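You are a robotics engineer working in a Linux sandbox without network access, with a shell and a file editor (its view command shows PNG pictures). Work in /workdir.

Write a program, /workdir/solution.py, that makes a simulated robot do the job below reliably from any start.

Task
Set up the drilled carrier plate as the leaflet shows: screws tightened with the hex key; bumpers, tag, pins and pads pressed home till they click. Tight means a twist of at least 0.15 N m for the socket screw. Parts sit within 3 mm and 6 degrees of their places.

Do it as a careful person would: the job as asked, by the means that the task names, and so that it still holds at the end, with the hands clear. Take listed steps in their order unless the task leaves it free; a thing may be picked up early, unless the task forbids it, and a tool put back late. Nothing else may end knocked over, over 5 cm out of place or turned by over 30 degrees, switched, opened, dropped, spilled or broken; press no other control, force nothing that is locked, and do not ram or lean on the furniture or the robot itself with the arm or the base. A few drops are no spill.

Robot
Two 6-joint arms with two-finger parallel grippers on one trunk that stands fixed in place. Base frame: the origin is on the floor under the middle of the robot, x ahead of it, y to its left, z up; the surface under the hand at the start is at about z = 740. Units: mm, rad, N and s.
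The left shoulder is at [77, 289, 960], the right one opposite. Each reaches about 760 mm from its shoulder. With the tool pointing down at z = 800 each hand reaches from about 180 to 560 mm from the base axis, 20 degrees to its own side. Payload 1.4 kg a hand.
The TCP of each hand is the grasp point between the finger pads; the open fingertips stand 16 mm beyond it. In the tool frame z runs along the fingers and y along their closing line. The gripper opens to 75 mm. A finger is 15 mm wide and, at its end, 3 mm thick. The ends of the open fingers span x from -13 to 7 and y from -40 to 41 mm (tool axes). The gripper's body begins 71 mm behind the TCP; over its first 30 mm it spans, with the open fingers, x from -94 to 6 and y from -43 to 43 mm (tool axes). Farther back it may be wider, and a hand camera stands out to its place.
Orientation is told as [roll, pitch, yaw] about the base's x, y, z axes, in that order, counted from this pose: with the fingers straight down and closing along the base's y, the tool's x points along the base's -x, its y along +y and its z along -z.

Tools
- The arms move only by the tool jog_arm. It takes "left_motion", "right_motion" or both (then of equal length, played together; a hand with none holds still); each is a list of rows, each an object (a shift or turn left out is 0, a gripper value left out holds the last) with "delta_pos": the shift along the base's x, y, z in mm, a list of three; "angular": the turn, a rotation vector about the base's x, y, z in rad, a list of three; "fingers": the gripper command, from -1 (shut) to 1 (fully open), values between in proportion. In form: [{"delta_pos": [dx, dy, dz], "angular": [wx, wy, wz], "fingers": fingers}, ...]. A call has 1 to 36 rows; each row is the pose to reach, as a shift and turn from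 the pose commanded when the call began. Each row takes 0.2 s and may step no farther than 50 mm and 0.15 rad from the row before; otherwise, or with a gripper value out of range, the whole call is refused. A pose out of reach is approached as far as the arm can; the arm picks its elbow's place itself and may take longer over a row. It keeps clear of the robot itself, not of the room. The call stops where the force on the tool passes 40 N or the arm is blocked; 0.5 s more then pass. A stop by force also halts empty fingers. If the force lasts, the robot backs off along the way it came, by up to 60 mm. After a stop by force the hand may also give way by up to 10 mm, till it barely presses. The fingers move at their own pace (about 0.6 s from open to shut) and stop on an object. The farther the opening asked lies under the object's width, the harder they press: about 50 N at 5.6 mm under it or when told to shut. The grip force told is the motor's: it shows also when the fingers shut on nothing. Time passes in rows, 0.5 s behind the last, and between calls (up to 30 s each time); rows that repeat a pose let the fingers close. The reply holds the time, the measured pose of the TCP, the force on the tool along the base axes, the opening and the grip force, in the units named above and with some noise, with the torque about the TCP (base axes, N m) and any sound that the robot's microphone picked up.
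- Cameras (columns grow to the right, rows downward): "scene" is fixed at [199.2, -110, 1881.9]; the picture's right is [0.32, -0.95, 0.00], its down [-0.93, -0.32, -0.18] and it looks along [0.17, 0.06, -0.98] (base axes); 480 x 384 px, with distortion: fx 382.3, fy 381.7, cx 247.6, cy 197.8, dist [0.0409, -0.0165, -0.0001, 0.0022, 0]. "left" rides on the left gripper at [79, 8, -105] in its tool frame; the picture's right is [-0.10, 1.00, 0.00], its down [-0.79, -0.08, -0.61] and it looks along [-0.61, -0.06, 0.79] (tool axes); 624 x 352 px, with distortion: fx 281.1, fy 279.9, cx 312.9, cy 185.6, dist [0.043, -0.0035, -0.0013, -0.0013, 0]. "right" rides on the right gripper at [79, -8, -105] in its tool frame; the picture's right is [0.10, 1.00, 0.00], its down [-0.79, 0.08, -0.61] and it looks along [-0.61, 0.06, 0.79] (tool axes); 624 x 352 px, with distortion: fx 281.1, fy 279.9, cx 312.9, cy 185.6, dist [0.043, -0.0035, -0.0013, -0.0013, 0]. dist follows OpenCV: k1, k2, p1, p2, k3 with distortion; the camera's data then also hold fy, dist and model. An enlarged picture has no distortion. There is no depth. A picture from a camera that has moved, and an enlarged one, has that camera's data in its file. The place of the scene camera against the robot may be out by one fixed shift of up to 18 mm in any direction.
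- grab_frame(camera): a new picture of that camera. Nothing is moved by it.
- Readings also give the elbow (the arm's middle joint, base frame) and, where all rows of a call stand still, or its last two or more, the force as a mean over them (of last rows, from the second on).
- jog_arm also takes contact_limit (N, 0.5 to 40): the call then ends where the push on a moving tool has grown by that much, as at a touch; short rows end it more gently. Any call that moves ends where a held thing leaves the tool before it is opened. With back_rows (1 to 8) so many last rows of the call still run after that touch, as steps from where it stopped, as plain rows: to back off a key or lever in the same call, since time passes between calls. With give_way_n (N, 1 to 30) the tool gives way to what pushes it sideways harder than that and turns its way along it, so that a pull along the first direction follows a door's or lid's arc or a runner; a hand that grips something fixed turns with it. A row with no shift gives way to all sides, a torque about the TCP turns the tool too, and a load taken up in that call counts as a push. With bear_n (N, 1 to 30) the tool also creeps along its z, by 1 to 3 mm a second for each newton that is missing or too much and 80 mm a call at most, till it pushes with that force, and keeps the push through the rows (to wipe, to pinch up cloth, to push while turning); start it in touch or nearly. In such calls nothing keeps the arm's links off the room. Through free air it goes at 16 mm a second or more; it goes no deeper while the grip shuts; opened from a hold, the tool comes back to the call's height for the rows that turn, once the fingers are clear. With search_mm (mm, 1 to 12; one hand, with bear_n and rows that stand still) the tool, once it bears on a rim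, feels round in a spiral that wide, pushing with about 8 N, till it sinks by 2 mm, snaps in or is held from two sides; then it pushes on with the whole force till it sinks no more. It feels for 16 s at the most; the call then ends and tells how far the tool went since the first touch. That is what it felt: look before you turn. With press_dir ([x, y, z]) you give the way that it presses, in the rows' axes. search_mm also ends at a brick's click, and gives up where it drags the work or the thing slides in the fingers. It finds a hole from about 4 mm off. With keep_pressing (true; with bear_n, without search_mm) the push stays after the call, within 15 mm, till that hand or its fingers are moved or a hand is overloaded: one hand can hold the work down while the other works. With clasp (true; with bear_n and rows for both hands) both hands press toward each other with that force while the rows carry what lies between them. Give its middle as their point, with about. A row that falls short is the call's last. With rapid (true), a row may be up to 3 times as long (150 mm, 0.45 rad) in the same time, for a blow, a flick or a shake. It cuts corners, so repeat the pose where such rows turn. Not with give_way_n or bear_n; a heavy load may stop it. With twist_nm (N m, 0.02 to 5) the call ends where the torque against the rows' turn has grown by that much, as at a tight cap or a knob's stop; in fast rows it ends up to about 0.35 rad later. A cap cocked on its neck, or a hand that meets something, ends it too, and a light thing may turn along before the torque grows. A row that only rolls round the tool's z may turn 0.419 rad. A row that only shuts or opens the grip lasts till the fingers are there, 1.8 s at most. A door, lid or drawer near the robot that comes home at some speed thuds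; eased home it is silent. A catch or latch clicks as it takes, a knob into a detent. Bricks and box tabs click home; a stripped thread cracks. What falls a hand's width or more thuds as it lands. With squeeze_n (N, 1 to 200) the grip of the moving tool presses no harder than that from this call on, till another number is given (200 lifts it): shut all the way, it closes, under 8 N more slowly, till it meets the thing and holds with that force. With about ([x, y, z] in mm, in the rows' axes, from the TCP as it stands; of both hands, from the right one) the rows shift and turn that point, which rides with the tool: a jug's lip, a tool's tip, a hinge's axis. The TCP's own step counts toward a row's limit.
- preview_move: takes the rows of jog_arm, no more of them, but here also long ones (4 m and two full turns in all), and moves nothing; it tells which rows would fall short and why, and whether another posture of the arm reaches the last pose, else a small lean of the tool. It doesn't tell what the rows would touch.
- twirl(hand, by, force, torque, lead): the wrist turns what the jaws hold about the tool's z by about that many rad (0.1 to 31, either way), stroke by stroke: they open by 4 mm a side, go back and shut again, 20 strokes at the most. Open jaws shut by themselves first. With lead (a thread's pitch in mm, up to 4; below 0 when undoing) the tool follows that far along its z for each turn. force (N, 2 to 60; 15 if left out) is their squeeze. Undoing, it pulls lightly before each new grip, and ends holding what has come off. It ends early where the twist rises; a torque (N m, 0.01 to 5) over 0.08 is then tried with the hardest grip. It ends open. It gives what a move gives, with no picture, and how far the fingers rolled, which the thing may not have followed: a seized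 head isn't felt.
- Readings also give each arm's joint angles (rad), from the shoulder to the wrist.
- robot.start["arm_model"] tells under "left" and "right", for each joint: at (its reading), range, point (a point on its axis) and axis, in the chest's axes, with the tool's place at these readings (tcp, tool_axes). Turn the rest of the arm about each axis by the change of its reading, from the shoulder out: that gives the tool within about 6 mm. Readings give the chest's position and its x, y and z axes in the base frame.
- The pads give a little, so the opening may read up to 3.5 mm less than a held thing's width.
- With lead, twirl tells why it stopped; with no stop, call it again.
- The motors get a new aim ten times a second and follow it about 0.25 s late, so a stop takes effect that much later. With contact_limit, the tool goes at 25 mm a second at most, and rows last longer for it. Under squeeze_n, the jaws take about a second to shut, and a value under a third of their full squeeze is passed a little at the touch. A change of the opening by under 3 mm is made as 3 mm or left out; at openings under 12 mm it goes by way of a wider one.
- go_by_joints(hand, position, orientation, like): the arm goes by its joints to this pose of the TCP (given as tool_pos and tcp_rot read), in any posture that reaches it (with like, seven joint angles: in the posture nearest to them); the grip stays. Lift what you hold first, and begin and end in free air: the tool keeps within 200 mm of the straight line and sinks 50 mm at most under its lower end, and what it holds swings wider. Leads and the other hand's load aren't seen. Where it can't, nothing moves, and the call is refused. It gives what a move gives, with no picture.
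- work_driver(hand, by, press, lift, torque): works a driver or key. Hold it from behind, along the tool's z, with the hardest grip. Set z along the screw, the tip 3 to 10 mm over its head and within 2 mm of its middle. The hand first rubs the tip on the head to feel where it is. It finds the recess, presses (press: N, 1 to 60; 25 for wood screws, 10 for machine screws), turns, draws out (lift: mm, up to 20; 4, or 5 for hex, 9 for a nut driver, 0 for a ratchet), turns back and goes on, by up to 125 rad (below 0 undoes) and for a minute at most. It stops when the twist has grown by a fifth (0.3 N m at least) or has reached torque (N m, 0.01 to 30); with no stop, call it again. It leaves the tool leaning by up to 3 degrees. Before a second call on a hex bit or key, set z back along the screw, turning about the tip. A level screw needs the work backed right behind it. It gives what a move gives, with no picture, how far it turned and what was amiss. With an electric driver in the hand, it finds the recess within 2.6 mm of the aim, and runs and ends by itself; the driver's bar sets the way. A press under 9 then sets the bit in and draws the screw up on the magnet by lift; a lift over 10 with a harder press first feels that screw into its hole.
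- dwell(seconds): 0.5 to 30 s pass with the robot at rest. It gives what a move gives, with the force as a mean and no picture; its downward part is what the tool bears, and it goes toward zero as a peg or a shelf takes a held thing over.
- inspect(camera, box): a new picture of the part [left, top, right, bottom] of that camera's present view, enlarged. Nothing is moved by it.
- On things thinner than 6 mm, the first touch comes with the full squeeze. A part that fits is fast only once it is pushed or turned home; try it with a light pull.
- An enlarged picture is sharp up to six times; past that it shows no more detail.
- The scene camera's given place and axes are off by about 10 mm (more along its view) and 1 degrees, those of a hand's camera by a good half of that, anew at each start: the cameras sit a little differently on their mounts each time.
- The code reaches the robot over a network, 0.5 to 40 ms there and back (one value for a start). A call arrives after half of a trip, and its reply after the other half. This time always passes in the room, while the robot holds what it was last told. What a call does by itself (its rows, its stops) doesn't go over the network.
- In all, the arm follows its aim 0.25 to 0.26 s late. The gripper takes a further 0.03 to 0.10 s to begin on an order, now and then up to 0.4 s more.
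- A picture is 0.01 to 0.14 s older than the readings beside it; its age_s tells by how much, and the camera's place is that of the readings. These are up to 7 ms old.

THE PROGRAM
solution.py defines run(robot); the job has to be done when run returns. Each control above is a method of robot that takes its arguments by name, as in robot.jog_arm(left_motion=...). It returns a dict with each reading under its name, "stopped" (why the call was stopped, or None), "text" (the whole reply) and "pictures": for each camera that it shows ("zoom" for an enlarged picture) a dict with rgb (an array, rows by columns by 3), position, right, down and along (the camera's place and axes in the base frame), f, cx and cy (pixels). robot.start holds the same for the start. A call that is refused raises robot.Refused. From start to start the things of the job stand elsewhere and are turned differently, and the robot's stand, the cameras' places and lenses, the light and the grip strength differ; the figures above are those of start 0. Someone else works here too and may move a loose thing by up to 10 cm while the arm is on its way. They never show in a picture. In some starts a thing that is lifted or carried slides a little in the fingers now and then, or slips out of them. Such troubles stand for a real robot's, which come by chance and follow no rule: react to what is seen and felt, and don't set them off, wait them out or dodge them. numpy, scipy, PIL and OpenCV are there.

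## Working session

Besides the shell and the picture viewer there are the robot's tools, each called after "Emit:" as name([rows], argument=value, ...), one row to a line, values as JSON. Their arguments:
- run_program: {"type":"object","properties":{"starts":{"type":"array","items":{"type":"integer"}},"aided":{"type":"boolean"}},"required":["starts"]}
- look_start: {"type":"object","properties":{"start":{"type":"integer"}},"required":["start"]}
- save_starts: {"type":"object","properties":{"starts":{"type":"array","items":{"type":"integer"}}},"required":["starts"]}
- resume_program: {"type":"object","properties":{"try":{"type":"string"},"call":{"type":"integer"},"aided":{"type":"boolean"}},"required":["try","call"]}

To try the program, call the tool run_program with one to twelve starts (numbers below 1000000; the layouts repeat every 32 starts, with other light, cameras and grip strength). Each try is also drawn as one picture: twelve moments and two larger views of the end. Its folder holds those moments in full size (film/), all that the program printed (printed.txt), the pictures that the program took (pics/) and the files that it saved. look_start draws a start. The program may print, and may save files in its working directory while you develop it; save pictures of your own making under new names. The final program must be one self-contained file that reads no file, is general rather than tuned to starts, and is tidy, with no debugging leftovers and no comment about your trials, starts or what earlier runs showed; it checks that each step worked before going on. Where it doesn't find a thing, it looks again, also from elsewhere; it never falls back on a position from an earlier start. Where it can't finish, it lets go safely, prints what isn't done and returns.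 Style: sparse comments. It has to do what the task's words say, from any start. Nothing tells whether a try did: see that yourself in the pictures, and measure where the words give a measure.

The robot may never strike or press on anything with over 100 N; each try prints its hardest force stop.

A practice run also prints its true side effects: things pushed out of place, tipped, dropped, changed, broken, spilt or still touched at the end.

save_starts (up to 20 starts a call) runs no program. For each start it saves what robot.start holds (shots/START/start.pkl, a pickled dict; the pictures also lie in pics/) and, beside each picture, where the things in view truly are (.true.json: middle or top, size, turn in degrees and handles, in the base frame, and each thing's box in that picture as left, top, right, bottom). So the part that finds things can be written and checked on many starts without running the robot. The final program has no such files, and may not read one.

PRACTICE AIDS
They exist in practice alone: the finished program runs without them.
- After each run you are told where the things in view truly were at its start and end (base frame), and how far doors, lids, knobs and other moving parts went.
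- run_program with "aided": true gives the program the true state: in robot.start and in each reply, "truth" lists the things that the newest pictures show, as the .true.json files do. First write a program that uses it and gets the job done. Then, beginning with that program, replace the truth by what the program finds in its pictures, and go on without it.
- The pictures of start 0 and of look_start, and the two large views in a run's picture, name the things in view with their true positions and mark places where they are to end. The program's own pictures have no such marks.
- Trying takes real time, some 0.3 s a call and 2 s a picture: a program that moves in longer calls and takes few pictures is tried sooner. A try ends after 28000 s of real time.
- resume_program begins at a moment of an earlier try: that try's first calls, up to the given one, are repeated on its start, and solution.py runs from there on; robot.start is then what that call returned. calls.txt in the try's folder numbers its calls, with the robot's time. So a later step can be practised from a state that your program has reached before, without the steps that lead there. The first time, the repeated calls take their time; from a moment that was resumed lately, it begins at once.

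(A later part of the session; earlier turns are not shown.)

```bash
cd /workdir; cat src/l_job.py; cat src/c_vision.py | sed -n 60,186p
```

```text
# ---------------------------------------------------------------- the job

class Job(Screwer):
    def loose(self, *kinds):
        return [thing for thing in self.world.all(*kinds) if not thing.home]

    def search(self, spot):
        """Look again round the spot, and farther afield if need be, till every loose thing is accounted for."""
        world, views = self.world, []
        spot = np.r_[spot[:2], world.floor(spot[None])[0] + 10]
        for _ in range(3):
            views += self.look_at(spot, views)
        for thing in self.loose(KEY, *PARTS):
            if norm(thing.middle() - spot) < 160 and all(arm.held is not thing for arm in self.arms):
                fills = [colour_fill(world, view, thing.kind, thing.pose) for view in views if world.coverage(view, thing.middle()[None])[0]]
                if fills and max(fills) < 0.3:
                    world.things.remove(thing)
        world.find_missing(views)
        note('search', spot, [kind.name for kind in world.missing()], [(t.kind.name, t.middle(), t.fill) for t in self.loose(KEY, *PARTS) if norm(t.middle() - spot) < 160])
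        if world.missing() or not all(thing.sure for thing in self.loose(KEY, *PARTS) if norm(thing.middle() - spot) < 160):
            self.stock_take(views)

    def find_again(self, thing):
        if all(arm.held is not thing for arm in self.arms):
            self.world.things.remove(thing)
            self.search(thing.middle())

    def find_plate_again(self):
        world, views = self.world, []
        for _ in range(3):
            views += self.look_at(world.plate[:3, 3], views)
        found = find_plate(views)
        if found:
            moved = level(found.pose, PLATE_TOP) @ inv(world.plate)
            world.plate = moved @ world.plate
            for thing in world.all(*PARTS):
                thing.pose = moved @ thing.pose if thing.home else thing.pose
        world.things = [thing for thing in world.things if thing.kind is not BLOCK] + (world.find_fixture(views, BLOCK) or world.all(BLOCK))

    def recover(self, trouble):
        """Get the hands clear after a mishap and find out where things now are."""
        self.link.call('dwell', seconds=0.7)
        lost, spot = getattr(trouble, 'thing', None), None
        for arm in self.arms:
            if arm.has_lost():
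                lost, arm.held.pose, arm.held = arm.held, arm.pose() @ arm.grip, None
            if not arm.held and self.link.reply[arm.name + '_finger_force'] > 3:
                arm.fingers(min(75, arm.width() + 10))
            if isinstance(trouble, Stopped) and not is_parked(arm):
                spot = arm.pose()[:3, 3]
        for arm in sorted(self.arms, key=lambda arm: arm.held is not None):
            self.park(arm)
        for arm in self.arms:
            if arm.held and isinstance(trouble, Balked):
                self.put_aside(arm)
        if lost:
            spot = lost.middle()
            self.world.things.remove(lost)
            self.world.ghosts.append(lost)
            for seat in itertools.chain(*self.steps):
                seat.thing = None if seat.thing is lost else seat.thing
        if isinstance(trouble, Astray):
            self.find_plate_again()
        if spot is not None:
            self.search(spot)

    def persist(self, action, *arguments, tries=5):
        for _ in range(tries):
            try:
                action(*arguments)
                return True
            except (Trouble, ValueError, IndexError) as trouble:
                print(f'{trouble}')
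                note('trouble', trouble)
                with contextlib.suppress(Trouble):
                    self.recover(trouble)
        for arm in self.arms:
            if arm.held:
                self.put_aside(arm)
        return False

    def put_aside(self, arm):
        """Lay down what the hand holds."""
        thing, room = arm.held, Room(self.world, arm.held)
        legs, poses = [Leg(arm, inv(arm.grip), arm.span, 0)], resting_poses(self.world, room, thing.kind, thing.kind.lies)
        for overshoot in (0, -2, -5, -12):
            options = [option for pose in poses for option in setdowns(room, thing.kind, pose, legs, overshoot)]
            if options:
                tool = min(options, key=lambda option: option[0] + 0.03 * option[2][2, 3])[2]
                with contextlib.suppress(Trouble):
                    self.set_down(arm, shift(0, 0, -overshoot) @ tool @ arm.grip, tool)
                    thing.pose = shift(0, 0, overshoot) @ thing.pose
                return

    def follow_route(self, thing, legs):
        """Carry the thing along its legs; False if it comes to sit in the fingers otherwise than planned."""
        for leg in legs:
            if leg.aloft:
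                self.hand_over(thing, leg)
            elif leg.take is not None:
                if leg.before:
                    self.set_down(leg.before.arm, leg.leave @ inv(leg.before.grasp), leg.leave)
                self.pick(thing, leg)
            axis = np.outer((0, thing.kind.height), EZ)
            if norm(apply(leg.arm.grip, axis) - apply(inv(leg.grasp), axis), axis=1).max() > 3 + 0.03 * thing.kind.height:
                return False
        return True

    def fetch(self, seats):
        """Get a part for one of these seats into a hand that can fit it; returns the arm, the seat and the tool pose there."""
        kind = seats[0].kind
        if not self.loose(kind):
            self.stock_take([])
        for attempt in range(6):
            things = [arm.held for arm in self.arms if arm.held] or sorted(self.loose(kind), key=lambda thing: (
                -self.world.floor(thing.middle()[None])[0], min(norm(thing.middle() - base) for base in BASES.values())))
            thing, route = next(((thing, route) for thing in things for route in [plan_route(self.world, self.arms, thing, seats)] if route), (None, None))
            if route:
                _, legs, seat, tool = route
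                note('=====', seat.name, kind.name, [(l.arm.name, l.aloft, l.width, round(np.degrees(angle(l.take[:3, 2], -EZ)))) for l in legs if l.take is not None], 'lean', np.degrees(angle(tool[:3, 2], -EZ)), route[0], 't', self.link.reply['t'])
                if self.follow_route(thing, legs):
                    return legs[-1].arm, seat, tool
            elif any(arm.held for arm in self.arms):
                self.put_aside(self.arms[self.arms[0].held is None])
            elif not any(self.draw_near(thing, attempt % 2 == 0) for thing in things):
                break
        raise Trouble(f'no {kind.name} can be brought to its place')

    def draw_near(self, thing, rather_slide):
        """Move a thing that cannot be taken properly where it lies to a handier spot."""
        leg, slide = rough_pickup(self.world, self.arms, thing), None
        if thing.kind.height < 20 and thing.pose[2, 2] > 0.97 and (not leg or rather_slide and leg.cost > 3.5):
            slide = plan_drag(self.world, self.arms, thing)
        if slide:
            self.drag(thing, *slide)
        elif leg:
            note('=====', 'rough', thing.kind.name, [(leg.arm.name, False, round(leg.width), round(np.degrees(angle(leg.take[:3, 2], -EZ))))], 'lean', 0, 99 + leg.cost, 't', self.link.reply['t'])
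            self.pick(thing, leg)
            self.put_aside(leg.arm)
        if leg or slide:
            self.find_again(thing)
        return bool(leg or slide)

    def fit_one(self, seats):
        seat, arm = next((seat for seat in seats if seat.thing), None), None
        if not seat:
            arm, seat, tool = self.fetch(seats)
            self.enter(arm, seat, tool)
            self.press(arm, seat, tool)
        self.confirm(seat, arm)

    def return_key(self, stand):
        """Stand the key in its block again."""
        if self.loose(KEY) or not self.world.all(KEY):
            arm, _, tool = self.fetch([stand])
            self.enter(arm, stand, tool)
            arm.line(self.aim(arm, stand.pose, tool, -1), step=8, learn=0)
            if self.offset(arm, stand)[2] > 4 and all(self.push(arm, stand, tool, force) > 6 for force in (2, 5)):
                raise Trouble('the hex key does not go down into its block')
            arm.held.pose, arm.held.home = stand.pose, True
            self.let_go(arm)
            self.rise(arm, 30)
            self.examine(arm, self.world.all(KEY)[0], 2.5)

    def use_key(self, stand, seats):
        """Tighten those of the screws that are not yet tight."""
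        arm = next((arm for arm in self.arms if arm.held), None)
        if not arm:
            keys = self.world.all(KEY)
            if not keys or keys[0].pose[2, 2] < 0.97:
                self.return_key(stand)
            arm = self.take_key(self.world.all(KEY)[0], seats)
        for seat in seats:
            if not seat.tight:
                self.tighten(arm, seat)

    def tighten_screws(self, seats):
        seats = [seat for seat in seats if seat.done and self.persist(self.run_down, seat, tries=3)]
        keys, blocks = self.world.all(KEY), self.world.all(BLOCK)
        if seats and keys and blocks:
            stand = KeyStand(self.world, keys[0])
            self.persist(self.use_key, stand, seats)
            if not self.persist(self.return_key, stand):
                print('Not done: the hex key is not back in its block.')

    def work(self):
        for step in self.steps:
            for kind in dict.fromkeys(seat.kind for seat in step):
                seats = [seat for seat in step if seat.kind is kind and not seat.done and (not seat.under or seat.under.done)]
                while seats:
                    if not self.persist(self.fit_one, seats):
                        seats.remove(next((seat for seat in seats if seat.thing), seats[0]))
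                    seats = [seat for seat in seats if not seat.done]
                    note('hook', 'seat', self)
            if step[0].kind is SCREW:
                self.tighten_screws(step)
                note('hook', 'screws', self)

    def run(self):
        try:
            self.survey()
        except Trouble as trouble:
            print(f'Nothing is done: {trouble}.')
            return
        self.steps = make_steps(self.world)
        note('hook', 'survey', self)
        self.work()
        for arm in self.arms:
            self.persist(self.park, arm, tries=2)
        undone = [f'{seat.kind.name} at {seat.name}' for seat in itertools.chain(*self.steps) if not seat.done or seat.kind is SCREW and not seat.tight]
        print('Not done: ' + ', '.join(undone) + '.' if undone else 'The plate is set up.')


def run(robot):
    Job(robot).run()
    def blurred(self, step):
        return cv2.GaussianBlur(self.rgb.astype(np.float32), (0, 0), 0.6 * step)

    def tones(self):
        return tones(self.blurred(1), self.arm.wood)

    def project(self, P):
        return P[..., :2] / np.maximum(P[..., 2:], 1) * self.f + self.c

    def rays(self, uv):
        x = (np.asarray(uv, float) - self.c) / self.f
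        return np.concatenate([x, np.ones_like(x[..., :1])], -1)

    def on_level(self, uv, z):
        d = self.rays(uv) @ self.pose[:3, :3].T
        return self.pose[:3, 3] + d * ((z - self.pose[2, 3]) / np.minimum(d[..., 2], -0.05))[..., None]

    def outline(self, shape, M, margin=0):
        """Which pixels the shape covers."""
        mask = np.zeros(self.size[::-1], np.uint8)
        for hull in shape.hulls:
            P = apply(inv(self.pose) @ M, hull)
            near, far = P[P[:, 2] <= 12], P[P[:, 2] > 12]
            if len(far):
                cuts = near[:, None] + (far - near[:, None]) * ((12 - near[:, None, 2:]) / (far[:, 2:] - near[:, None, 2:]))
                uv = self.project(np.vstack([far, cuts.reshape(-1, 3)]))
                cv2.fillConvexPoly(mask, cv2.convexHull(np.int32(uv * 4)), 1, shift=2)
        grow = int(min(40, margin * self.f[0] / max(norm(apply(M, shape.middle) - self.pose[:3, 3]), 60) + 0.5))
        return cv2.dilate(mask, np.ones((2 * grow + 1,) * 2, np.uint8)) > 0

    def inside(self, uv, margin=0):
        return ((uv >= margin) & (uv <= self.size - 1 - margin)).all(-1)

    def sample(self, uv, step=1):
        flat = uv.reshape(len(uv), -1, 2).astype(np.float32)
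        got = cv2.remap(self.blurred(step), flat, None, cv2.INTER_LINEAR, borderMode=cv2.BORDER_REPLICATE)
        return got.reshape(*uv.shape[:-1], 3)


def visible_edges(shape, M, view, C, blockers):
    """Edge samples of the shape at M that the camera at C can see; blockers are (shape, pose, margin)."""
    rows = shape.edges(apply(inv(M), C[:3, 3]))
    P = apply(inv(C) @ M, rows[:, :3])
    rows = rows[(P[:, 2] > 20) & view.inside(view.project(P), 4)]
    for other, N, grow in [(shape, M, -shape.sunk), *blockers]:
        if len(rows):
            rows = rows[~other.hides(apply(inv(N), C[:3, 3]), apply(inv(N) @ M, rows[:, :3]), grow)]
    return rows


def find_edges(rows, M, view, C, pivot, spread, colour):
    """For each sample: the strongest picture edges across it, and how its image moves with a twist about the pivot."""
    W = inv(C) @ M
    P = apply(W, rows[:, :3])
    uv = view.project(P)
    along = view.project(P + 0.05 * rows[:, 3:6] @ W[:3, :3].T) - uv
    across = unit(along)[:, ::-1] * (1, -1)
    slope = np.stack([((view.project(P + 0.05 * e) - uv) * across).sum(1) / 0.05 for e in (inv(C) @ pivot)[:3, :3].T], 1)
    J = np.c_[slope, np.cross(apply(inv(pivot) @ M, rows[:, :3]), slope)]
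    scale = view.f[0] / P[:, 2]
    reach = np.clip(2.5 * np.percentile(np.sqrt(((J @ spread) * J).sum(1)), 80), 3, 90)
    step = 1 if reach < 17 else 2 if reach < 40 else 4
    s = np.arange(-int(reach / step) - 3, int(reach / step) + 4) * step
    side = np.array([-1, 0, 1]) * np.clip(0.45 * np.median(scale), step, 3 * step)
    grid = uv[:, None, None] + s[:, None, None] * across[:, None, None] + side[:, None] * unit(along)[:, None, None]
    line = view.sample(grid, step).mean(2)
    change = line[:, 2:] - line[:, :-2]
    g = norm(change, axis=2) / np.sqrt(3)
    g = np.where(rows[:, 10:11] * change.sum(2) > 0, 0, g)
    a, b, c = g[:, :-2], g[:, 1:-1], g[:, 2:]
    where = s[2:-2] + step * np.clip(0.5 * (a - c) / np.minimum(a - 2 * b + c, -1e-6), -0.5, 0.5)
    strength = np.where((b > a) & (b >= c), b * b / (b * b + 30), 0)
    if colour:
        like = COLOURS[colour].take(tones(line, view.arm.wood))
        outward = ((view.project(P + 0.05 * rows[:, 6:9] @ W[:3, :3].T) - uv) * across).sum(1)[:, None]
        inner, outer = np.where(outward > 0, like[:, :-4], like[:, 4:]), np.where(outward > 0, like[:, 4:], like[:, :-4])
        strength = strength * np.where(rows[:, 6:9].any(1)[:, None], (0.55 + 0.45 * inner) * (1 - 0.45 * outer), 1)
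    best = np.argsort(-strength, axis=1)[:, :5]
    blur = np.hypot(0.45 * step, 0.17 * scale)
    return J, np.take_along_axis(where, best, 1), np.take_along_axis(strength, best, 1), rows[:, 9], blur


class Fit:
    def __init__(self, pose, cov, score, count):
        self.pose, self.cov, self.score, self.count = pose, cov, score, count


def fit(shape, M, shots, sigma, pivot=None, blockers=(), search=True, colour=None):
    """Fit the pose M to the shots, a list of (view, camera pose); sigma is its doubt as a twist in the pivot frame."""
    pivot = M if pivot is None else pivot
    prior = np.diag(np.square(sigma)) if np.ndim(sigma) == 1 else sigma
    firm = np.linalg.inv(prior)
    rng = np.random.default_rng(0)
    x, spread = np.zeros(6), prior
    for stage in range(0 if search else 1, 3):
        now = pivot @ twist(x) @ inv(pivot) @ M
        found = [find_edges(rows, now, view, C, pivot @ shift(x[:3]), spread, colour) for view, C in shots
                 for rows in [visible_edges(shape, now, view, C, blockers(view) if blockers else ())] if len(rows) > 3]
        if not found:
            return Fit(M, prior, 0.0, 0)
        J, where, strength, weight, blur = (np.concatenate(a) for a in zip(*found))
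        dx = np.zeros(6)
        if stage == 0:
            k = rng.permutation(len(J))[:260]
            for _ in range(6):
                tries = dx + rng.standard_normal((200, 6)) @ np.linalg.cholesky(spread).T
                tries[0] = dx
                width = np.hypot(blur[k], 0.3 * np.sqrt(((J[k] @ spread) * J[k]).sum(1)))
                miss = ((tries @ J[k].T)[:, :, None] - where[k]).astype(np.float32) / width[:, None].astype(np.float32)
                gain = (np.maximum(1 - miss * miss / 5, 0) ** 2 * strength[k].astype(np.float32)).max(2) @ weight[k]
                cost = 0.5 * ((tries @ firm) * tries).sum(1) - 60 * gain / max(weight[k].sum(), 40)
                elite = tries[np.argsort(cost)[:16]]
                dx = elite[:6].mean(0)
                spread = 0.8 * np.cov(elite.T) + 0.1 * spread
        for widen in (2.5, 1.8, 1.3, 1, 1) if stage < 2 else (1.3, 1, 1):
            miss = where - (J @ dx)[:, None]
            like = strength * np.exp(-0.5 * (miss / (1.6 * widen * blur[:, None])) ** 2)
            pick = like.argmax(1)[:, None]
            miss, like = np.take_along_axis(miss, pick, 1)[:, 0], np.take_along_axis(like, pick, 1)[:, 0]
            w = 0.3 * weight * like / blur ** 2
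            cov = np.linalg.inv((J.T * w) @ J + firm)
            dx = dx + cov @ ((J.T * w) @ miss - firm @ (x + dx))
        x = np.r_[x[:3] + dx[:3], rotvec(rot(dx[3:]) @ rot(x[3:]))]
        spread = 4 * cov
    return Fit(pivot @ twist(x) @ inv(pivot) @ M, cov, float(like @ weight / weight.sum()), len(J))
```

```bash
cd /workdir; sed -n 1,150p src/g_plan.py
```

```text
# ---------------------------------------------------------------- room for the hands

class Room:
    """Height maps of all that stands about, widened by growing margins."""
    CELL, CORNER, SIZE = 2.0, np.array([-100.0, -900]), (620, 900)
    WIDENING = (1, 2, 3, 5, 7, 10, 14)

    def __init__(self, world, *without):
        top = np.full(self.SIZE, 1000, np.float32)
        low, high = world.bench.kind.corners.min(0), world.bench.kind.corners.max(0)
        self.fill(top, box(low[0] - 400, high[0], low[1] - 300, high[1] + 55, 0, 150), world.bench.pose, 600)
        self.fill(top, box(low[0] - 400, high[0], low[1] - 45, high[1] + 55, -1, 0), world.bench.pose, 600)
        self.fill(top, box(-100, 170, -450, 450, 0, 870), np.eye(4))
        for base in BASES.values():
            self.fill(top, prism(circle(*base[:2], 70, 8), 0, 1050), np.eye(4))
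        for shape, pose in [(PLATE, world.plate)] + [(thing.shape, thing.pose) for thing in world.things if thing not in without]:
            for hull in shape.hulls:
                self.fill(top, hull, pose)
        maps = []
        for step in range(1, self.WIDENING[-1] + 1):
            top = cv2.dilate(top, cv2.getStructuringElement(cv2.MORPH_CROSS if step % 2 == 0 else cv2.MORPH_RECT, (3, 3)))
            maps += [top] * (step in self.WIDENING)
        self.maps = np.array(maps).ravel()

    def fill(self, top, hull, pose, carve=0):
        P = apply(pose, hull)
        first, last = (np.clip(np.int32((corner[:2] - self.CORNER) // self.CELL + extra), 0, self.SIZE)
                       for corner, extra in ((P.min(0), 0), (P.max(0), 1)))
        x, y = (self.CORNER[i] + self.CELL * (np.arange(first[i], last[i], dtype=np.float32) + 0.5) for i in (0, 1))
        above, below = np.float32(P[:, 2].max()), np.float32(0)
        for a, b, c, d in np.float32(planes(P)):
            z = -d - a * x[:, None] - b * y
            z = z / c if abs(c) > 0.02 else 1e4 * (z - c * np.float32(P[:, 2].mean()) + 0.3)
            above, below = (np.minimum(above, z), below) if c >= -0.02 else (above, np.maximum(below, z))
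        patch = top[first[0]:last[0], first[1]:last[1]]
        patch[...] = np.where(above > np.maximum(below, P[:, 2].min()), above if carve else np.maximum(above, patch), patch)

    def lack(self, tools, cloud, ease=0):
        """How far each tool pose would have to rise for the cloud to be clear; ease asks for more room."""
        points, grade = cloud
        level = np.minimum(np.array([0, 1, 3])[grade] + (0, 1, 2, 4)[ease], len(self.WIDENING) - 1)
        air = np.array([(1.2, 2.5, 6), (1.2, 3.5, 10), (1.2, 5, 15), (18, 20, 24)], np.float32)[ease, grade]
        P = np.float32(tools[:, :3, :3]) @ points.T + np.float32(tools[:, :3, 3:])
        i, j = (np.int32((P[:, k] - self.CORNER[k]) / self.CELL).clip(0, self.SIZE[k] - 1) for k in (0, 1))
        return (self.maps.take((level * self.SIZE[0] + i) * self.SIZE[1] + j) + air - P[:, 2]).max(1, initial=-99)


def make_hand_points():
    hand = make_hand(0)
    fine, coarse = hand.surface(7), hand.surface(20)
    return np.float32(np.vstack([fine[(fine[:, 2] > -25) | (fine[:, 0] > 20)], coarse[(coarse[:, 2] <= -25) & (coarse[:, 0] <= 20)]]))


HAND_POINTS = make_hand_points()


def hand_cloud(arm, width, loaded=False, stroke=0):
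    """Points on the hand and on what it holds, each with a grade of how much room it needs."""
    points = HAND_POINTS[(HAND_POINTS[:, 1] != 0) | (HAND_POINTS[:, 2] < -72)]
    inner = HAND_POINTS[(HAND_POINTS[:, 1] == 0) & (HAND_POINTS[:, 2] >= -72)]
    moving = np.sign(points[:, 1]) * ((points[:, 2] > -61) | (abs(points[:, 1]) == 31))
    points = np.vstack([points + np.outer(moving, EY) * width / 2,
                        *(inner + side * EY * w / 2 for side in (1, -1) for w in {width, width - stroke})])
    grade = np.int32(points[:, 2] < -5) + ((points[:, 2] < -45) & (points[:, 0] < 60))
    points = points * arm.mirror
    if loaded and arm.held:
        points = np.vstack([points, apply(arm.grip, arm.held.kind.cloud)])
    return np.float32(points), np.r_[grade, np.zeros(len(points) - len(grade), int)]


def reach_cost(arm, tools):
    """Infinite where a pose, or the way up from it, is out of reach; else the more, the nearer the joints' limits."""
    slack = joint_slack(arm.rough(tools))
    return np.where((slack > 0.13) & (joint_slack(arm.rough(shift(0, 0, 30) @ tools)) > 0.05), 4 * np.maximum(0.42 - slack, 0), np.inf)


def pose_costs(arm, room, tools, widths, spare):
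    """The cost of each tool pose (grasp by turn) with the fingers open by so much more than the grasp's width."""
    costs = reach_cost(arm, tools)
    for width in np.unique(widths):
        cloud = hand_cloud(arm, min(width + spare, 75), stroke=spare)
        left = np.isfinite(costs) & (widths == width)[:, None]
        for ease, penalty in enumerate((np.inf, 1.2, 0.4)):
            tight = room.lack(tools[left], cloud, ease) > 0
            costs[left] += np.where(tight, penalty, 0)
            left[left] = ~tight
    return costs


# ---------------------------------------------------------------- grasps and routes

FINGER_FACE = planes(np.array([(6, 16), (-6.5, 16), (7, -71), (-92, -71), (-88, -48), (-32, -14)]))
# For each kind, where it can be held: the width there, the zone along its axis, and heights within the zone.
ZONES = {SCREW: ((13, 25, 33, (28.5, 30.5, 33)), (7.8, 0, 25, (4, 9, 15))),
         TAG: ((28, 10, 22, (13, 16, 20.5, 22.8)), (8, 0, 10, (0, 2))),
         BUMPER: ((28, 0, 18, (5, 7.5, 10, 13, 15.5)),),
         PAD: ((24, 0, 14, (4, 7.3, 9, 10.6, 12.5)),),
         THIN_PIN: ((20, 14.5, 54, (22, 34, 46)), (12, 55, 80, (66,))),
         THICK_PIN: ((24, 14.5, 54, (22, 34, 46)), (16, 55, 80, (66,))),
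         SHORT_POST: ((20, 14.5, 44, (20, 29, 39)), (11.8, 1, 14.5, (5,))),
         TALL_POST: ((20, 14.5, 64, (23, 40, 56)),),
         GUIDE: ((50, 0, 18, (5, 7.5, 10, 12.5, 15)), (42, 0, 18, (7.3, 8.8, 10.2))),
         KEY: ((72, KEY_LENGTH - 22, KEY_LENGTH, (KEY_LENGTH - 11,)), (16, KEY_LENGTH - 22, KEY_LENGTH, (KEY_LENGTH - 11,)))}


def off_finger(P):
    return (P[:, ::2] @ FINGER_FACE[:, :2].T + FINGER_FACE[:, 2]).max(1)


class Leg:
    """A stretch of a thing's route, in one hand. The grasp is the tool's pose in the thing's frame."""

    def __init__(self, arm, grasp, width, cost, take=None, before=None, leave=None, aloft=False):
        self.arm, self.grasp, self.width, self.cost = arm, grasp, width, cost
        self.take, self.before, self.leave, self.aloft, self.rough = take, before, leave, aloft, False

    def chain(self):
        return (self.before.chain() if self.before else []) + [self]


@functools.lru_cache
def grasps(kind):
    found, points = [], kind.shape.surface(2.5)
    for zone, (width, z0, z1, heights) in enumerate(ZONES[kind]):
        across = zone and not kind.round
        ahead = 8 * EX * (kind is GUIDE and not across)
        axis = np.outer(np.arange(z0 + 0.25, z1, 0.5), EZ) + ahead
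        for height, lean, depth in itertools.product(heights, np.radians([*range(-180, 180, 15), 38, 50, 55]), (10, 13, 15.5) if kind is SCREW else (10,)):
            R = rz(across * np.pi / 2) @ ry(-lean) @ DOWN
            grasp = frame(R, height * EZ + ahead - depth * R[:, 2])
            touch = 0.5 * np.sum(off_finger(apply(inv(grasp), axis)) < -0.3)
            body = apply(inv(grasp), points)
            if touch < 5 or body[:, 2].min() < -55 or (off_finger(body[abs(body[:, 1]) > width / 2 + 0.3]) < 1.8).any():
                continue
            if kind is GUIDE and across and height - 6 * np.cos(lean) - 6 * abs(np.sin(lean)) > 2.4:
                continue
            end_on = kind.round and kind.height > 50 and abs(unit(apply(grasp, (79, 0, -105)))[2]) > 0.975
            found.append(Leg(None, grasp, width, 2 * end_on + 0.12 * max(0, 14 - touch) * kind.round + 0.015 * abs(height - kind.shape.middle[2]) +
                             0.1 * (depth - 10) + (1.5 if across and kind is GUIDE else 0.3 * zone)))
    return found


def spins(count):
    return np.array([frame(rz(a)) for a in np.arange(count) * 2 * np.pi / count])


def stack(legs):
    return np.array([leg.grasp for leg in legs]), np.array([leg.width for leg in legs]), np.array([leg.cost for leg in legs])
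```

```bash
cd /workdir; grep -n "def make_key" -A22 src/b_shapes.py; grep -n "KEY\b\|BLOCK\b" src/b_shapes.py; grep -n "class Seat" -A45 src/g_plan.py; grep -n "def rough_pickup" -A75 src/g_plan.py
```

```text
273:def make_key():
274-    key = Shape().add_block(prism(circle(0, 0, 3.44, 6), 0, KEY_LENGTH - 22), 1.5)
275-    key.rows[key.rows[:, 2] == 0, 12] = 6
276-    return key.add_rounded((8, 36, 11), 4, (KEY_LENGTH - 11) * EZ)
277-
278-
279-class Kind:
280-    """A sort of thing. It may be found at the tilts in rests and laid down at those in lies; stub is how deep it can stand in a hole."""
281-
282-    def __init__(self, name, colour, count, shape, rests=(0,), stub=0, round=True, weight=0.1, lies=()):
283-        self.name, self.colour, self.count, self.shape, self.painted = name, colour, count, shape, shape
284-        self.rests, self.stub, self.round, self.weight = np.radians(rests), stub, round, weight
285-        self.lies, self.corners = np.radians(lies or rests), np.vstack(shape.hulls)
286-        self.height = self.corners[:, 2].max()
287-
288-    @functools.cached_property
289-    def cloud(self):
290-        return self.shape.surface(8)
291-
292-
293-RACK_HOLES = [(x, y, r) for x, r in ((-52.3, 4.5), (0, 7), (52.3, 6.8)) for y in (-54.2, 0, 54.2)]
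294-KEY_LENGTH = 102.0
295-LEAFLET = Kind('leaflet', 'pale', 1, Shape().add_block([(x, y, z) for y in (-212, 212) for x, z in ((-90, 0), (90, 0), (48, 258))], 8), round=False)
298:BLOCK = Kind('key block', 'black', 1, make_block(), round=False)
299:KEY = Kind('hex key', 'red', 1, make_key(), (0, 86), 35, round=False, weight=0.5)
300:KEY.painted = Shape().add_solid(KEY.shape.hulls[-1])
369:class Seat:
370-    """Where a part belongs: its pose there, how far above that it first meets its counterpart, and the seat it rests on."""
371-
372-    def __init__(self, world, name, kind, x, y, z, entry, yaw=0.0, under=None):
373-        self.world, self.name, self.kind, self.entry, self.under = world, name, kind, entry, under
374-        self.local, self.thing = frame(rz(yaw), (x, y, z)), None
375-        self.clicked = self.done = self.tight = False
376-        self.started = max(entry - 8, 0.5 * entry + 0.5)
377-        self.landmarks = Shape().add_shape(under.landmarks, np.eye(4)).add_shape(under.kind.shape, under.local) if under else PLATE
378-
379-    def below(self):
380-        return [self.under.thing, *self.under.below()] if self.under else []
381-
382-    @property
383-    def root(self):
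384-        return self.world.plate
385-
386-    @property
387-    def pose(self):
388-        return self.root @ self.local
389-
390-
391-class KeyStand(Seat):
392-    """The key's place in its block."""
393-
394-    def __init__(self, world, key):
395-        local = inv(world.all(BLOCK)[0].pose) @ key.pose
396-        super().__init__(world, 'the key block', KEY, 0, 0, BLOCK.height - KEY.stub, KEY.stub, heading(local[:3, 0]))
397-        self.landmarks = BLOCK.shape
398-
399-    @property
400-    def root(self):
401-        return self.world.all(BLOCK)[0].pose
402-
403-
404-def make_steps(world):
405-    """The leaflet's steps, each a list of seats."""
406-    def hole(name, kind, depth):
407-        return Seat(world, name, kind, *HOLES[name][:2], -depth, depth)
408-
409-    guides = [Seat(world, name, GUIDE, 0, side * 124, 0, 11, side * np.pi / 2) for name, side in (('left', 1), ('right', -1))]
410-    posts = [hole(name, kind, 14.5) for name, kind in (('D', SHORT_POST), ('E', SHORT_POST), ('A', TALL_POST), ('C', TALL_POST))]
411-    return [guides,
412-            [Seat(world, guide.name, SCREW, *HOLES[guide.name][:2], -0.5, 17.5, under=guide) for guide in guides],
413-            [hole('tag', TAG, 10)] + [Seat(world, f'corner {i + 1}', BUMPER, x, y, 0, 13) for i, (x, y) in enumerate(STUDS)],
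414-            [hole('thin', THIN_PIN, 14.5), hole('thick', THICK_PIN, 14.5)],
181:def rough_pickup(world, arms, thing):
182-    """The best of many askew grasps, good enough to carry the thing to a handier spot."""
183-    kind, rng, count, options = thing.kind, np.random.default_rng(0), 30000, []
184-    bare, room, skin = Room(world, thing), Room(world), apply(thing.pose, kind.shape.surface(3))
185-    lying = kind.round and abs(thing.pose[2, 2]) < 0.97
186-    yaw, side, lean, depth, along = rng.uniform((-np.pi, -0.3, -0.8, 7, -1), (np.pi, 0.3, 1.05, 13.5, 1), (count, 5)).T
187-    along = along * {THIN_PIN: 10, THICK_PIN: 10, TAG: 4}.get(kind, 0.4 * kind.height) + {SCREW: 21, TAG: 16.5, THIN_PIN: 38, THICK_PIN: 38}.get(kind, kind.height / 2)
188-    tools, spots = np.tile(np.eye(4), (count, 1, 1)), apply(thing.pose, np.outer(along, EZ))
189-    tools[:, :3, :3] = Rotation.from_euler('ZXY', np.c_[yaw, side, -lean]).as_matrix() @ DOWN
190-    tools[:, :3, 3] = spots - depth[:, None] * tools[:, :3, 2]
191-    closing = tools[:, :3, 1] @ thing.pose[:3, :3]
192-    faces = np.stack([closing * (1, 1, 0), closing * (0, 0, kind.height < 60)] if kind.round else [closing * e for e in np.eye(3)], 1)
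193-    faces = faces[np.arange(count), norm(faces, axis=2).argmax(1)]
194-    skews = np.arccos(np.minimum(norm(faces, axis=1), 1))
195-    for arm in arms:
196-        costs = reach_cost(arm, tools) + 3 * skews + 3 * abs(side) + abs(lean) + 0.15 * depth
197-        chosen = np.flatnonzero(np.isfinite(costs) & (skews < (0.8 if lying or not kind.round else 0.2)) & (tools[:, 2, 3] > TABLE))
198-        chosen = chosen[bare.lack(tools[chosen], (sparse_cloud(arm, 20), np.zeros(len(sparse_cloud(arm, 20)), int))) <= 0]
199-        for i in chosen[np.argsort(costs[chosen])][:400]:
200-            P = apply(inv(tools[i]), skin)
201-            across = np.r_[P[off_finger(P) < 0, 1], 0]
202-            width, tools[i] = np.ptp(across), tools[i] @ shift(0, (across.max() + across.min()) / 2, 0)
203-            if 6 < width < 66 and P[:, 2].min() > -55 and max(room.lack(tools[i:i + 1], hand_cloud(arm, min(width + 12, 75)))[0],
204-                                                              bare.lack(tools[i:i + 1], hand_cloud(arm, width + 9, stroke=12))[0]) <= 0:
205-                squared = shift(spots[i]) @ frame(swing(thing.pose[:3, :3] @ faces[i], tools[i, :3, 1])) @ shift(-spots[i]) @ thing.pose
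206-                options.append(Leg(arm, inv(squared) @ tools[i], width, costs[i], tools[i]))
207-                options[-1].rough = True
208-                break
209-    return min(options, key=lambda leg: leg.cost, default=None)
210-
211-
212-def plan_drag(world, arms, thing):
213-    """How to slide a flat thing, under the shut fingertips, to where it can be gripped: the arm, its pose on the thing, and the shift."""
214-    kind, room, rng, count, options = thing.kind, Room(world, thing), np.random.default_rng(0), 3000, []
215-    corners = apply(thing.pose, kind.corners)
216-    outline = np.float32(np.c_[corners[:, :2], np.full(len(corners), corners[:, 2].min() + 4)])
217-    top, floor = np.r_[thing.middle()[:2], corners[:, 2].max()], world.floor(thing.middle()[None])
218-    for bearing in np.arange(16) * np.pi / 8:
219-        for length in (40, 65, 95, 130, 170):
220-            move = rz(bearing) @ EX * length
221-            way = np.array([shift(s * move) for s in np.linspace(0.15, 1.1, 12)])
222-            if (room.lack(way, (outline, np.zeros(len(outline), int))).max() > 0 or world.floor(top + move[None]) != floor
223-                    or world.inside(top + move) < 40):
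224-                break
225-            if min(norm((top + move - arm.base)[:2]) for arm in arms) < 665:
226-                costs = [min([np.inf] + [leg.cost for leg in pickups(arms, room, kind, shift(s * move) @ thing.pose)]) for s in (0.75, 1)]
227-                options += [(max(costs) + length / 40, move)] * bool(np.isfinite(max(costs)))
228-    for _, move in sorted(options, key=lambda option: option[0])[:6]:
229-        found = []
230-        for arm in arms:
231-            turn, lean, roll = rng.uniform((-0.5, 0.2, -1.9), (0.5, 1.05, 1.9), (count, 3)).T
232-            R = Rotation.from_euler('ZYZ', np.c_[heading(top - arm.base) + turn, -lean, roll]).as_matrix() @ DOWN
233-            tips = box(-6.5, 6, -3, 3, 16, 16) @ R.transpose(0, 2, 1)
234-            tools = np.tile(np.eye(4), (count, 1, 1))
235-            tools[:, :3, :3], tools[:, :3, 3] = R, top - 4 * unit(move) - np.c_[tips.mean(1)[:, :2], tips[..., 2].min(1)]
236-            costs = 2 * lean + np.maximum(reach_cost(arm, tools), reach_cost(arm, shift(move) @ tools))
237-            for s in np.linspace(0, 1, 8):
238-                good = np.isfinite(costs)
239-                costs[good] += np.where(room.lack(shift(s * move - 3 * EZ) @ tools[good], hand_cloud(arm, 0)) > 0, np.inf, 0)
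240-            found.append((costs.min(), arm, tools[costs.argmin()], move))
241-        best = min(found, key=lambda option: option[0])
242-        if np.isfinite(best[0]):
243-            return best[1:]
244-
245-
246-def setdowns(room, kind, pose, legs, overshoot=0):
247-    """The legs that can put the thing in this pose, each as (cost, leg, tool pose)."""
248-    found = []
249-    for arm in dict.fromkeys(leg.arm for leg in legs):
250-        own = [leg for leg in legs if leg.arm is arm]
251-        tools, costs = stances(arm, room, kind, shift(0, 0, -overshoot) @ pose, own, 7, True)
252-        found += [(leg.cost + extra, leg, tool) for leg, tool, extra in zip(own, shift(0, 0, overshoot) @ tools, costs)]
253-    return sorted((option for option in found if np.isfinite(option[0])), key=lambda option: option[0])
254-
255-
256-def resting_poses(world, room, kind, tilts):
```

```bash
cd /workdir; grep -n "def travel" -B2 -A48 src/h_moves.py; grep -n "def make_block" -A8 src/b_shapes.py; cat dev/drive.py dev/plan.py
```

```text
78-        return self.arms[arm is self.arms[0]]
79-
80:    def travel(self, arm, M, width=None, alone=True):
81-        other = self.other(arm)
82-        if alone:
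83-            self.park(other)
84-        arm.local = np.eye(4) if gap(arm.pose(arm.goal), M)[0] > 120 else arm.local
85-        cloud = hand_cloud(arm, max(arm.width(), width or 0), True)
86-        path = free_path(arm, Room(self.world, arm.held, other.held), cloud, arm.pose(arm.goal), M, None if is_parked(other) else other)
87-        arm.follow(path, width=width, step=35 if arm.held else 42, rest=2)
88-
89-    def park(self, arm):
90-        if not is_parked(arm):
91-            self.travel(arm, arm.pose(parked(arm)), alone=False)
92-
93-    def calibration_poses(self, arm, plate):
94-        options = []
95-        for _ in range(400):
96-            spot = apply(plate, (0, self.rng.uniform(-90, 90), 0))
97-            tilt, side, roll = self.rng.uniform((-0.3, -0.3, -1.2), (0.7, 0.3, 1.2))
98-            M = arm.viewing(spot, rz(heading(spot - arm.base)) @ ry(-tilt) @ rx(side) @ rz(roll) @ DOWN, self.rng.uniform(250, 330))
99-            if (joint_slack(arm.rough(M)) > 0.2 and 900 < M[2, 3] < 990 and 250 < M[0, 3] < plate[0, 3] + 30
100-                    and M[1, 3] * np.sign(arm.base[1]) > -130 and (M @ arm.eye)[0, 3] > 200):
101-                options.append(arm.rough(M))
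102-        options = np.array(options).reshape(-1, 6)
103-        picks = [np.median(options, axis=0)]
104-        for _ in range(min(7, len(options))):
105-            picks.append(options[np.min([norm((options - q) * (1.5, 1, 1, 1, 1, 0.6), axis=1) for q in picks], axis=0).argmax()])
106-        return picks[1:]
107-
108-    def sweep(self, arm):
109-        """Pictures from all over the arm's side, till the plate and the arm's own fingers are found; returns them and the plate's pose."""
110-        views, sure = [], arm.find_fingers()
111-        for rings in SWEEPS:
112-            for radius, z, tilt, bearings in rings:
113-                for bearing in bearings:
114-                    arm.follow([arm.solve(arm.aimed(radius, z, bearing * np.sign(arm.base[1]), tilt))], rest=2, step=45)
115-                    sure = sure or arm.find_fingers()
116-                    views.append(arm.look())
117-            for view in views:
118-                arm.place(view)
119-            arm.wood, found = find_wood(views), find_plate(views)
120-            if found and sure:
121-                return views, level(found.pose, PLATE_TOP)
122-        arm.follow([parked(arm)])
123-        raise Trouble(f'the {arm.name} camera does not find the plate or its own fingers')
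124-
125-    def survey(self):
126-        """Look over the bench, calibrate on the plate, and find the things."""
127-        views = []
128-        for arm in self.arms:
267:def make_block():
268-    block = Shape().add_block(box(-34.5, 34.5, -44.5, 44.5, 0, 39))
269-    block.add_ring(0, 0, 39.5, 5, dark=1)
270-    return block
271-
272-
273-def make_key():
274-    key = Shape().add_block(prism(circle(0, 0, 3.44, 6), 0, KEY_LENGTH - 22), 1.5)
275-    key.rows[key.rows[:, 2] == 0, 12] = 6
exec(open('/workdir/dev/plan.py').read())
def hook(tag,job,*a):
    if tag in('seat','screws','survey'): checkpoint(job,tag)
    if tag=='survey':
        print('survey',f"t {job.link.reply['t']:.0f}",check_world(job.world,startno()%32));select(job)
HOOKS.append(hook)
def run(robot):
    job,spy=restore(robot);LIMIT[0]=robot.start['t']+SPAN
    try:
        if job is None: job=Job(spy);job.run()
        else: job.survey=lambda:None;steps=job.steps;lib.make_steps=lambda w:steps;job.run()
    except Abort: print('ABORT')
    finally:
        print(f"t {spy.t:.0f} calls {spy.n} cpu {time.process_time():.0f}")
SPAN=3600
def select(job): pass
```

```bash
cd /workdir; for s in 92 94 80 68; do echo == $s; grep -n "tighten\|^touch\|^turn \|^out\|^key " runs/027_start$s/log.txt | head -3 | cut -c1-150; done; head -c 1200 dev/keysum.py
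```

```text
== 92
134:touch [-0.18 -0.25  8.94]
214:touch [ 0.88 -0.5   9.63]
271:touch [-0.77  0.22 15.12]
== 94
132:touch [-1.47  0.35 12.11]
213:touch [0.63 0.17 8.12]
287:touch [-0.74 -0.64 13.75]
== 80
170:touch [0.9  0.06 8.13]
275:touch [ 1.6   2.55 13.6 ]
335:touch [ 0.45 -0.77 17.85]
== 68
139:touch [0.24 0.13 9.28]
221:touch [-0.31  0.13  9.08]
279:touch [-0.83  0.71 13.31]
import sys,re,glob
for f in sorted(glob.glob(f'/workdir/runs/{sys.argv[1]}*/log.txt')):
    L=open(f).read().split('\n');i=next((i for i,l in enumerate(L) if l.startswith('key ')),None)
    if i is None: continue
    print('==',f.split('/')[3]);cur=[];n=0
    def nums(l): return [float(x) for x in re.findall(r'-?\d+\.?\d*',l)]
    for l in L[i:]:
        if l.startswith('CK screws'): break
        if l.startswith(('key ','tighten','trouble')): print('  ',l[:70].strip(),end=' |');n=0
        if l.startswith('held hex'): x=nums(l);held=f"lean{x[6]:+.1f}"
        if l.startswith('plate '): x=nums(l);pl=f"pl{x[0]:.2f}/{x[1]:.0f}"
        if l.startswith('turn '): cur.append(nums(l))
        if l.startswith('out ') and cur:
            n+=1;down=[c for c in cur if c[1:] and c[3]<1.2]
            if n<=int(sys.argv[2]): print(f"\n      {held} {pl} n{len(cur)} {cur[0][0]:.0f}>{min(c[0] for c in cur):.0f} in@{down[0][0] if down else 999:.0f} xy0 {cur[0][1]:.1f},{cur[0][2]:.1f} zmin {min(c[3] for c in cur):.1f} rmax {max((c[1]**2+c[2]**2)**.5 for c in (down or cur)):.1f} T {max(c[9] for c in cur):.2f}",end='')
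            cur=[]
    print()
```

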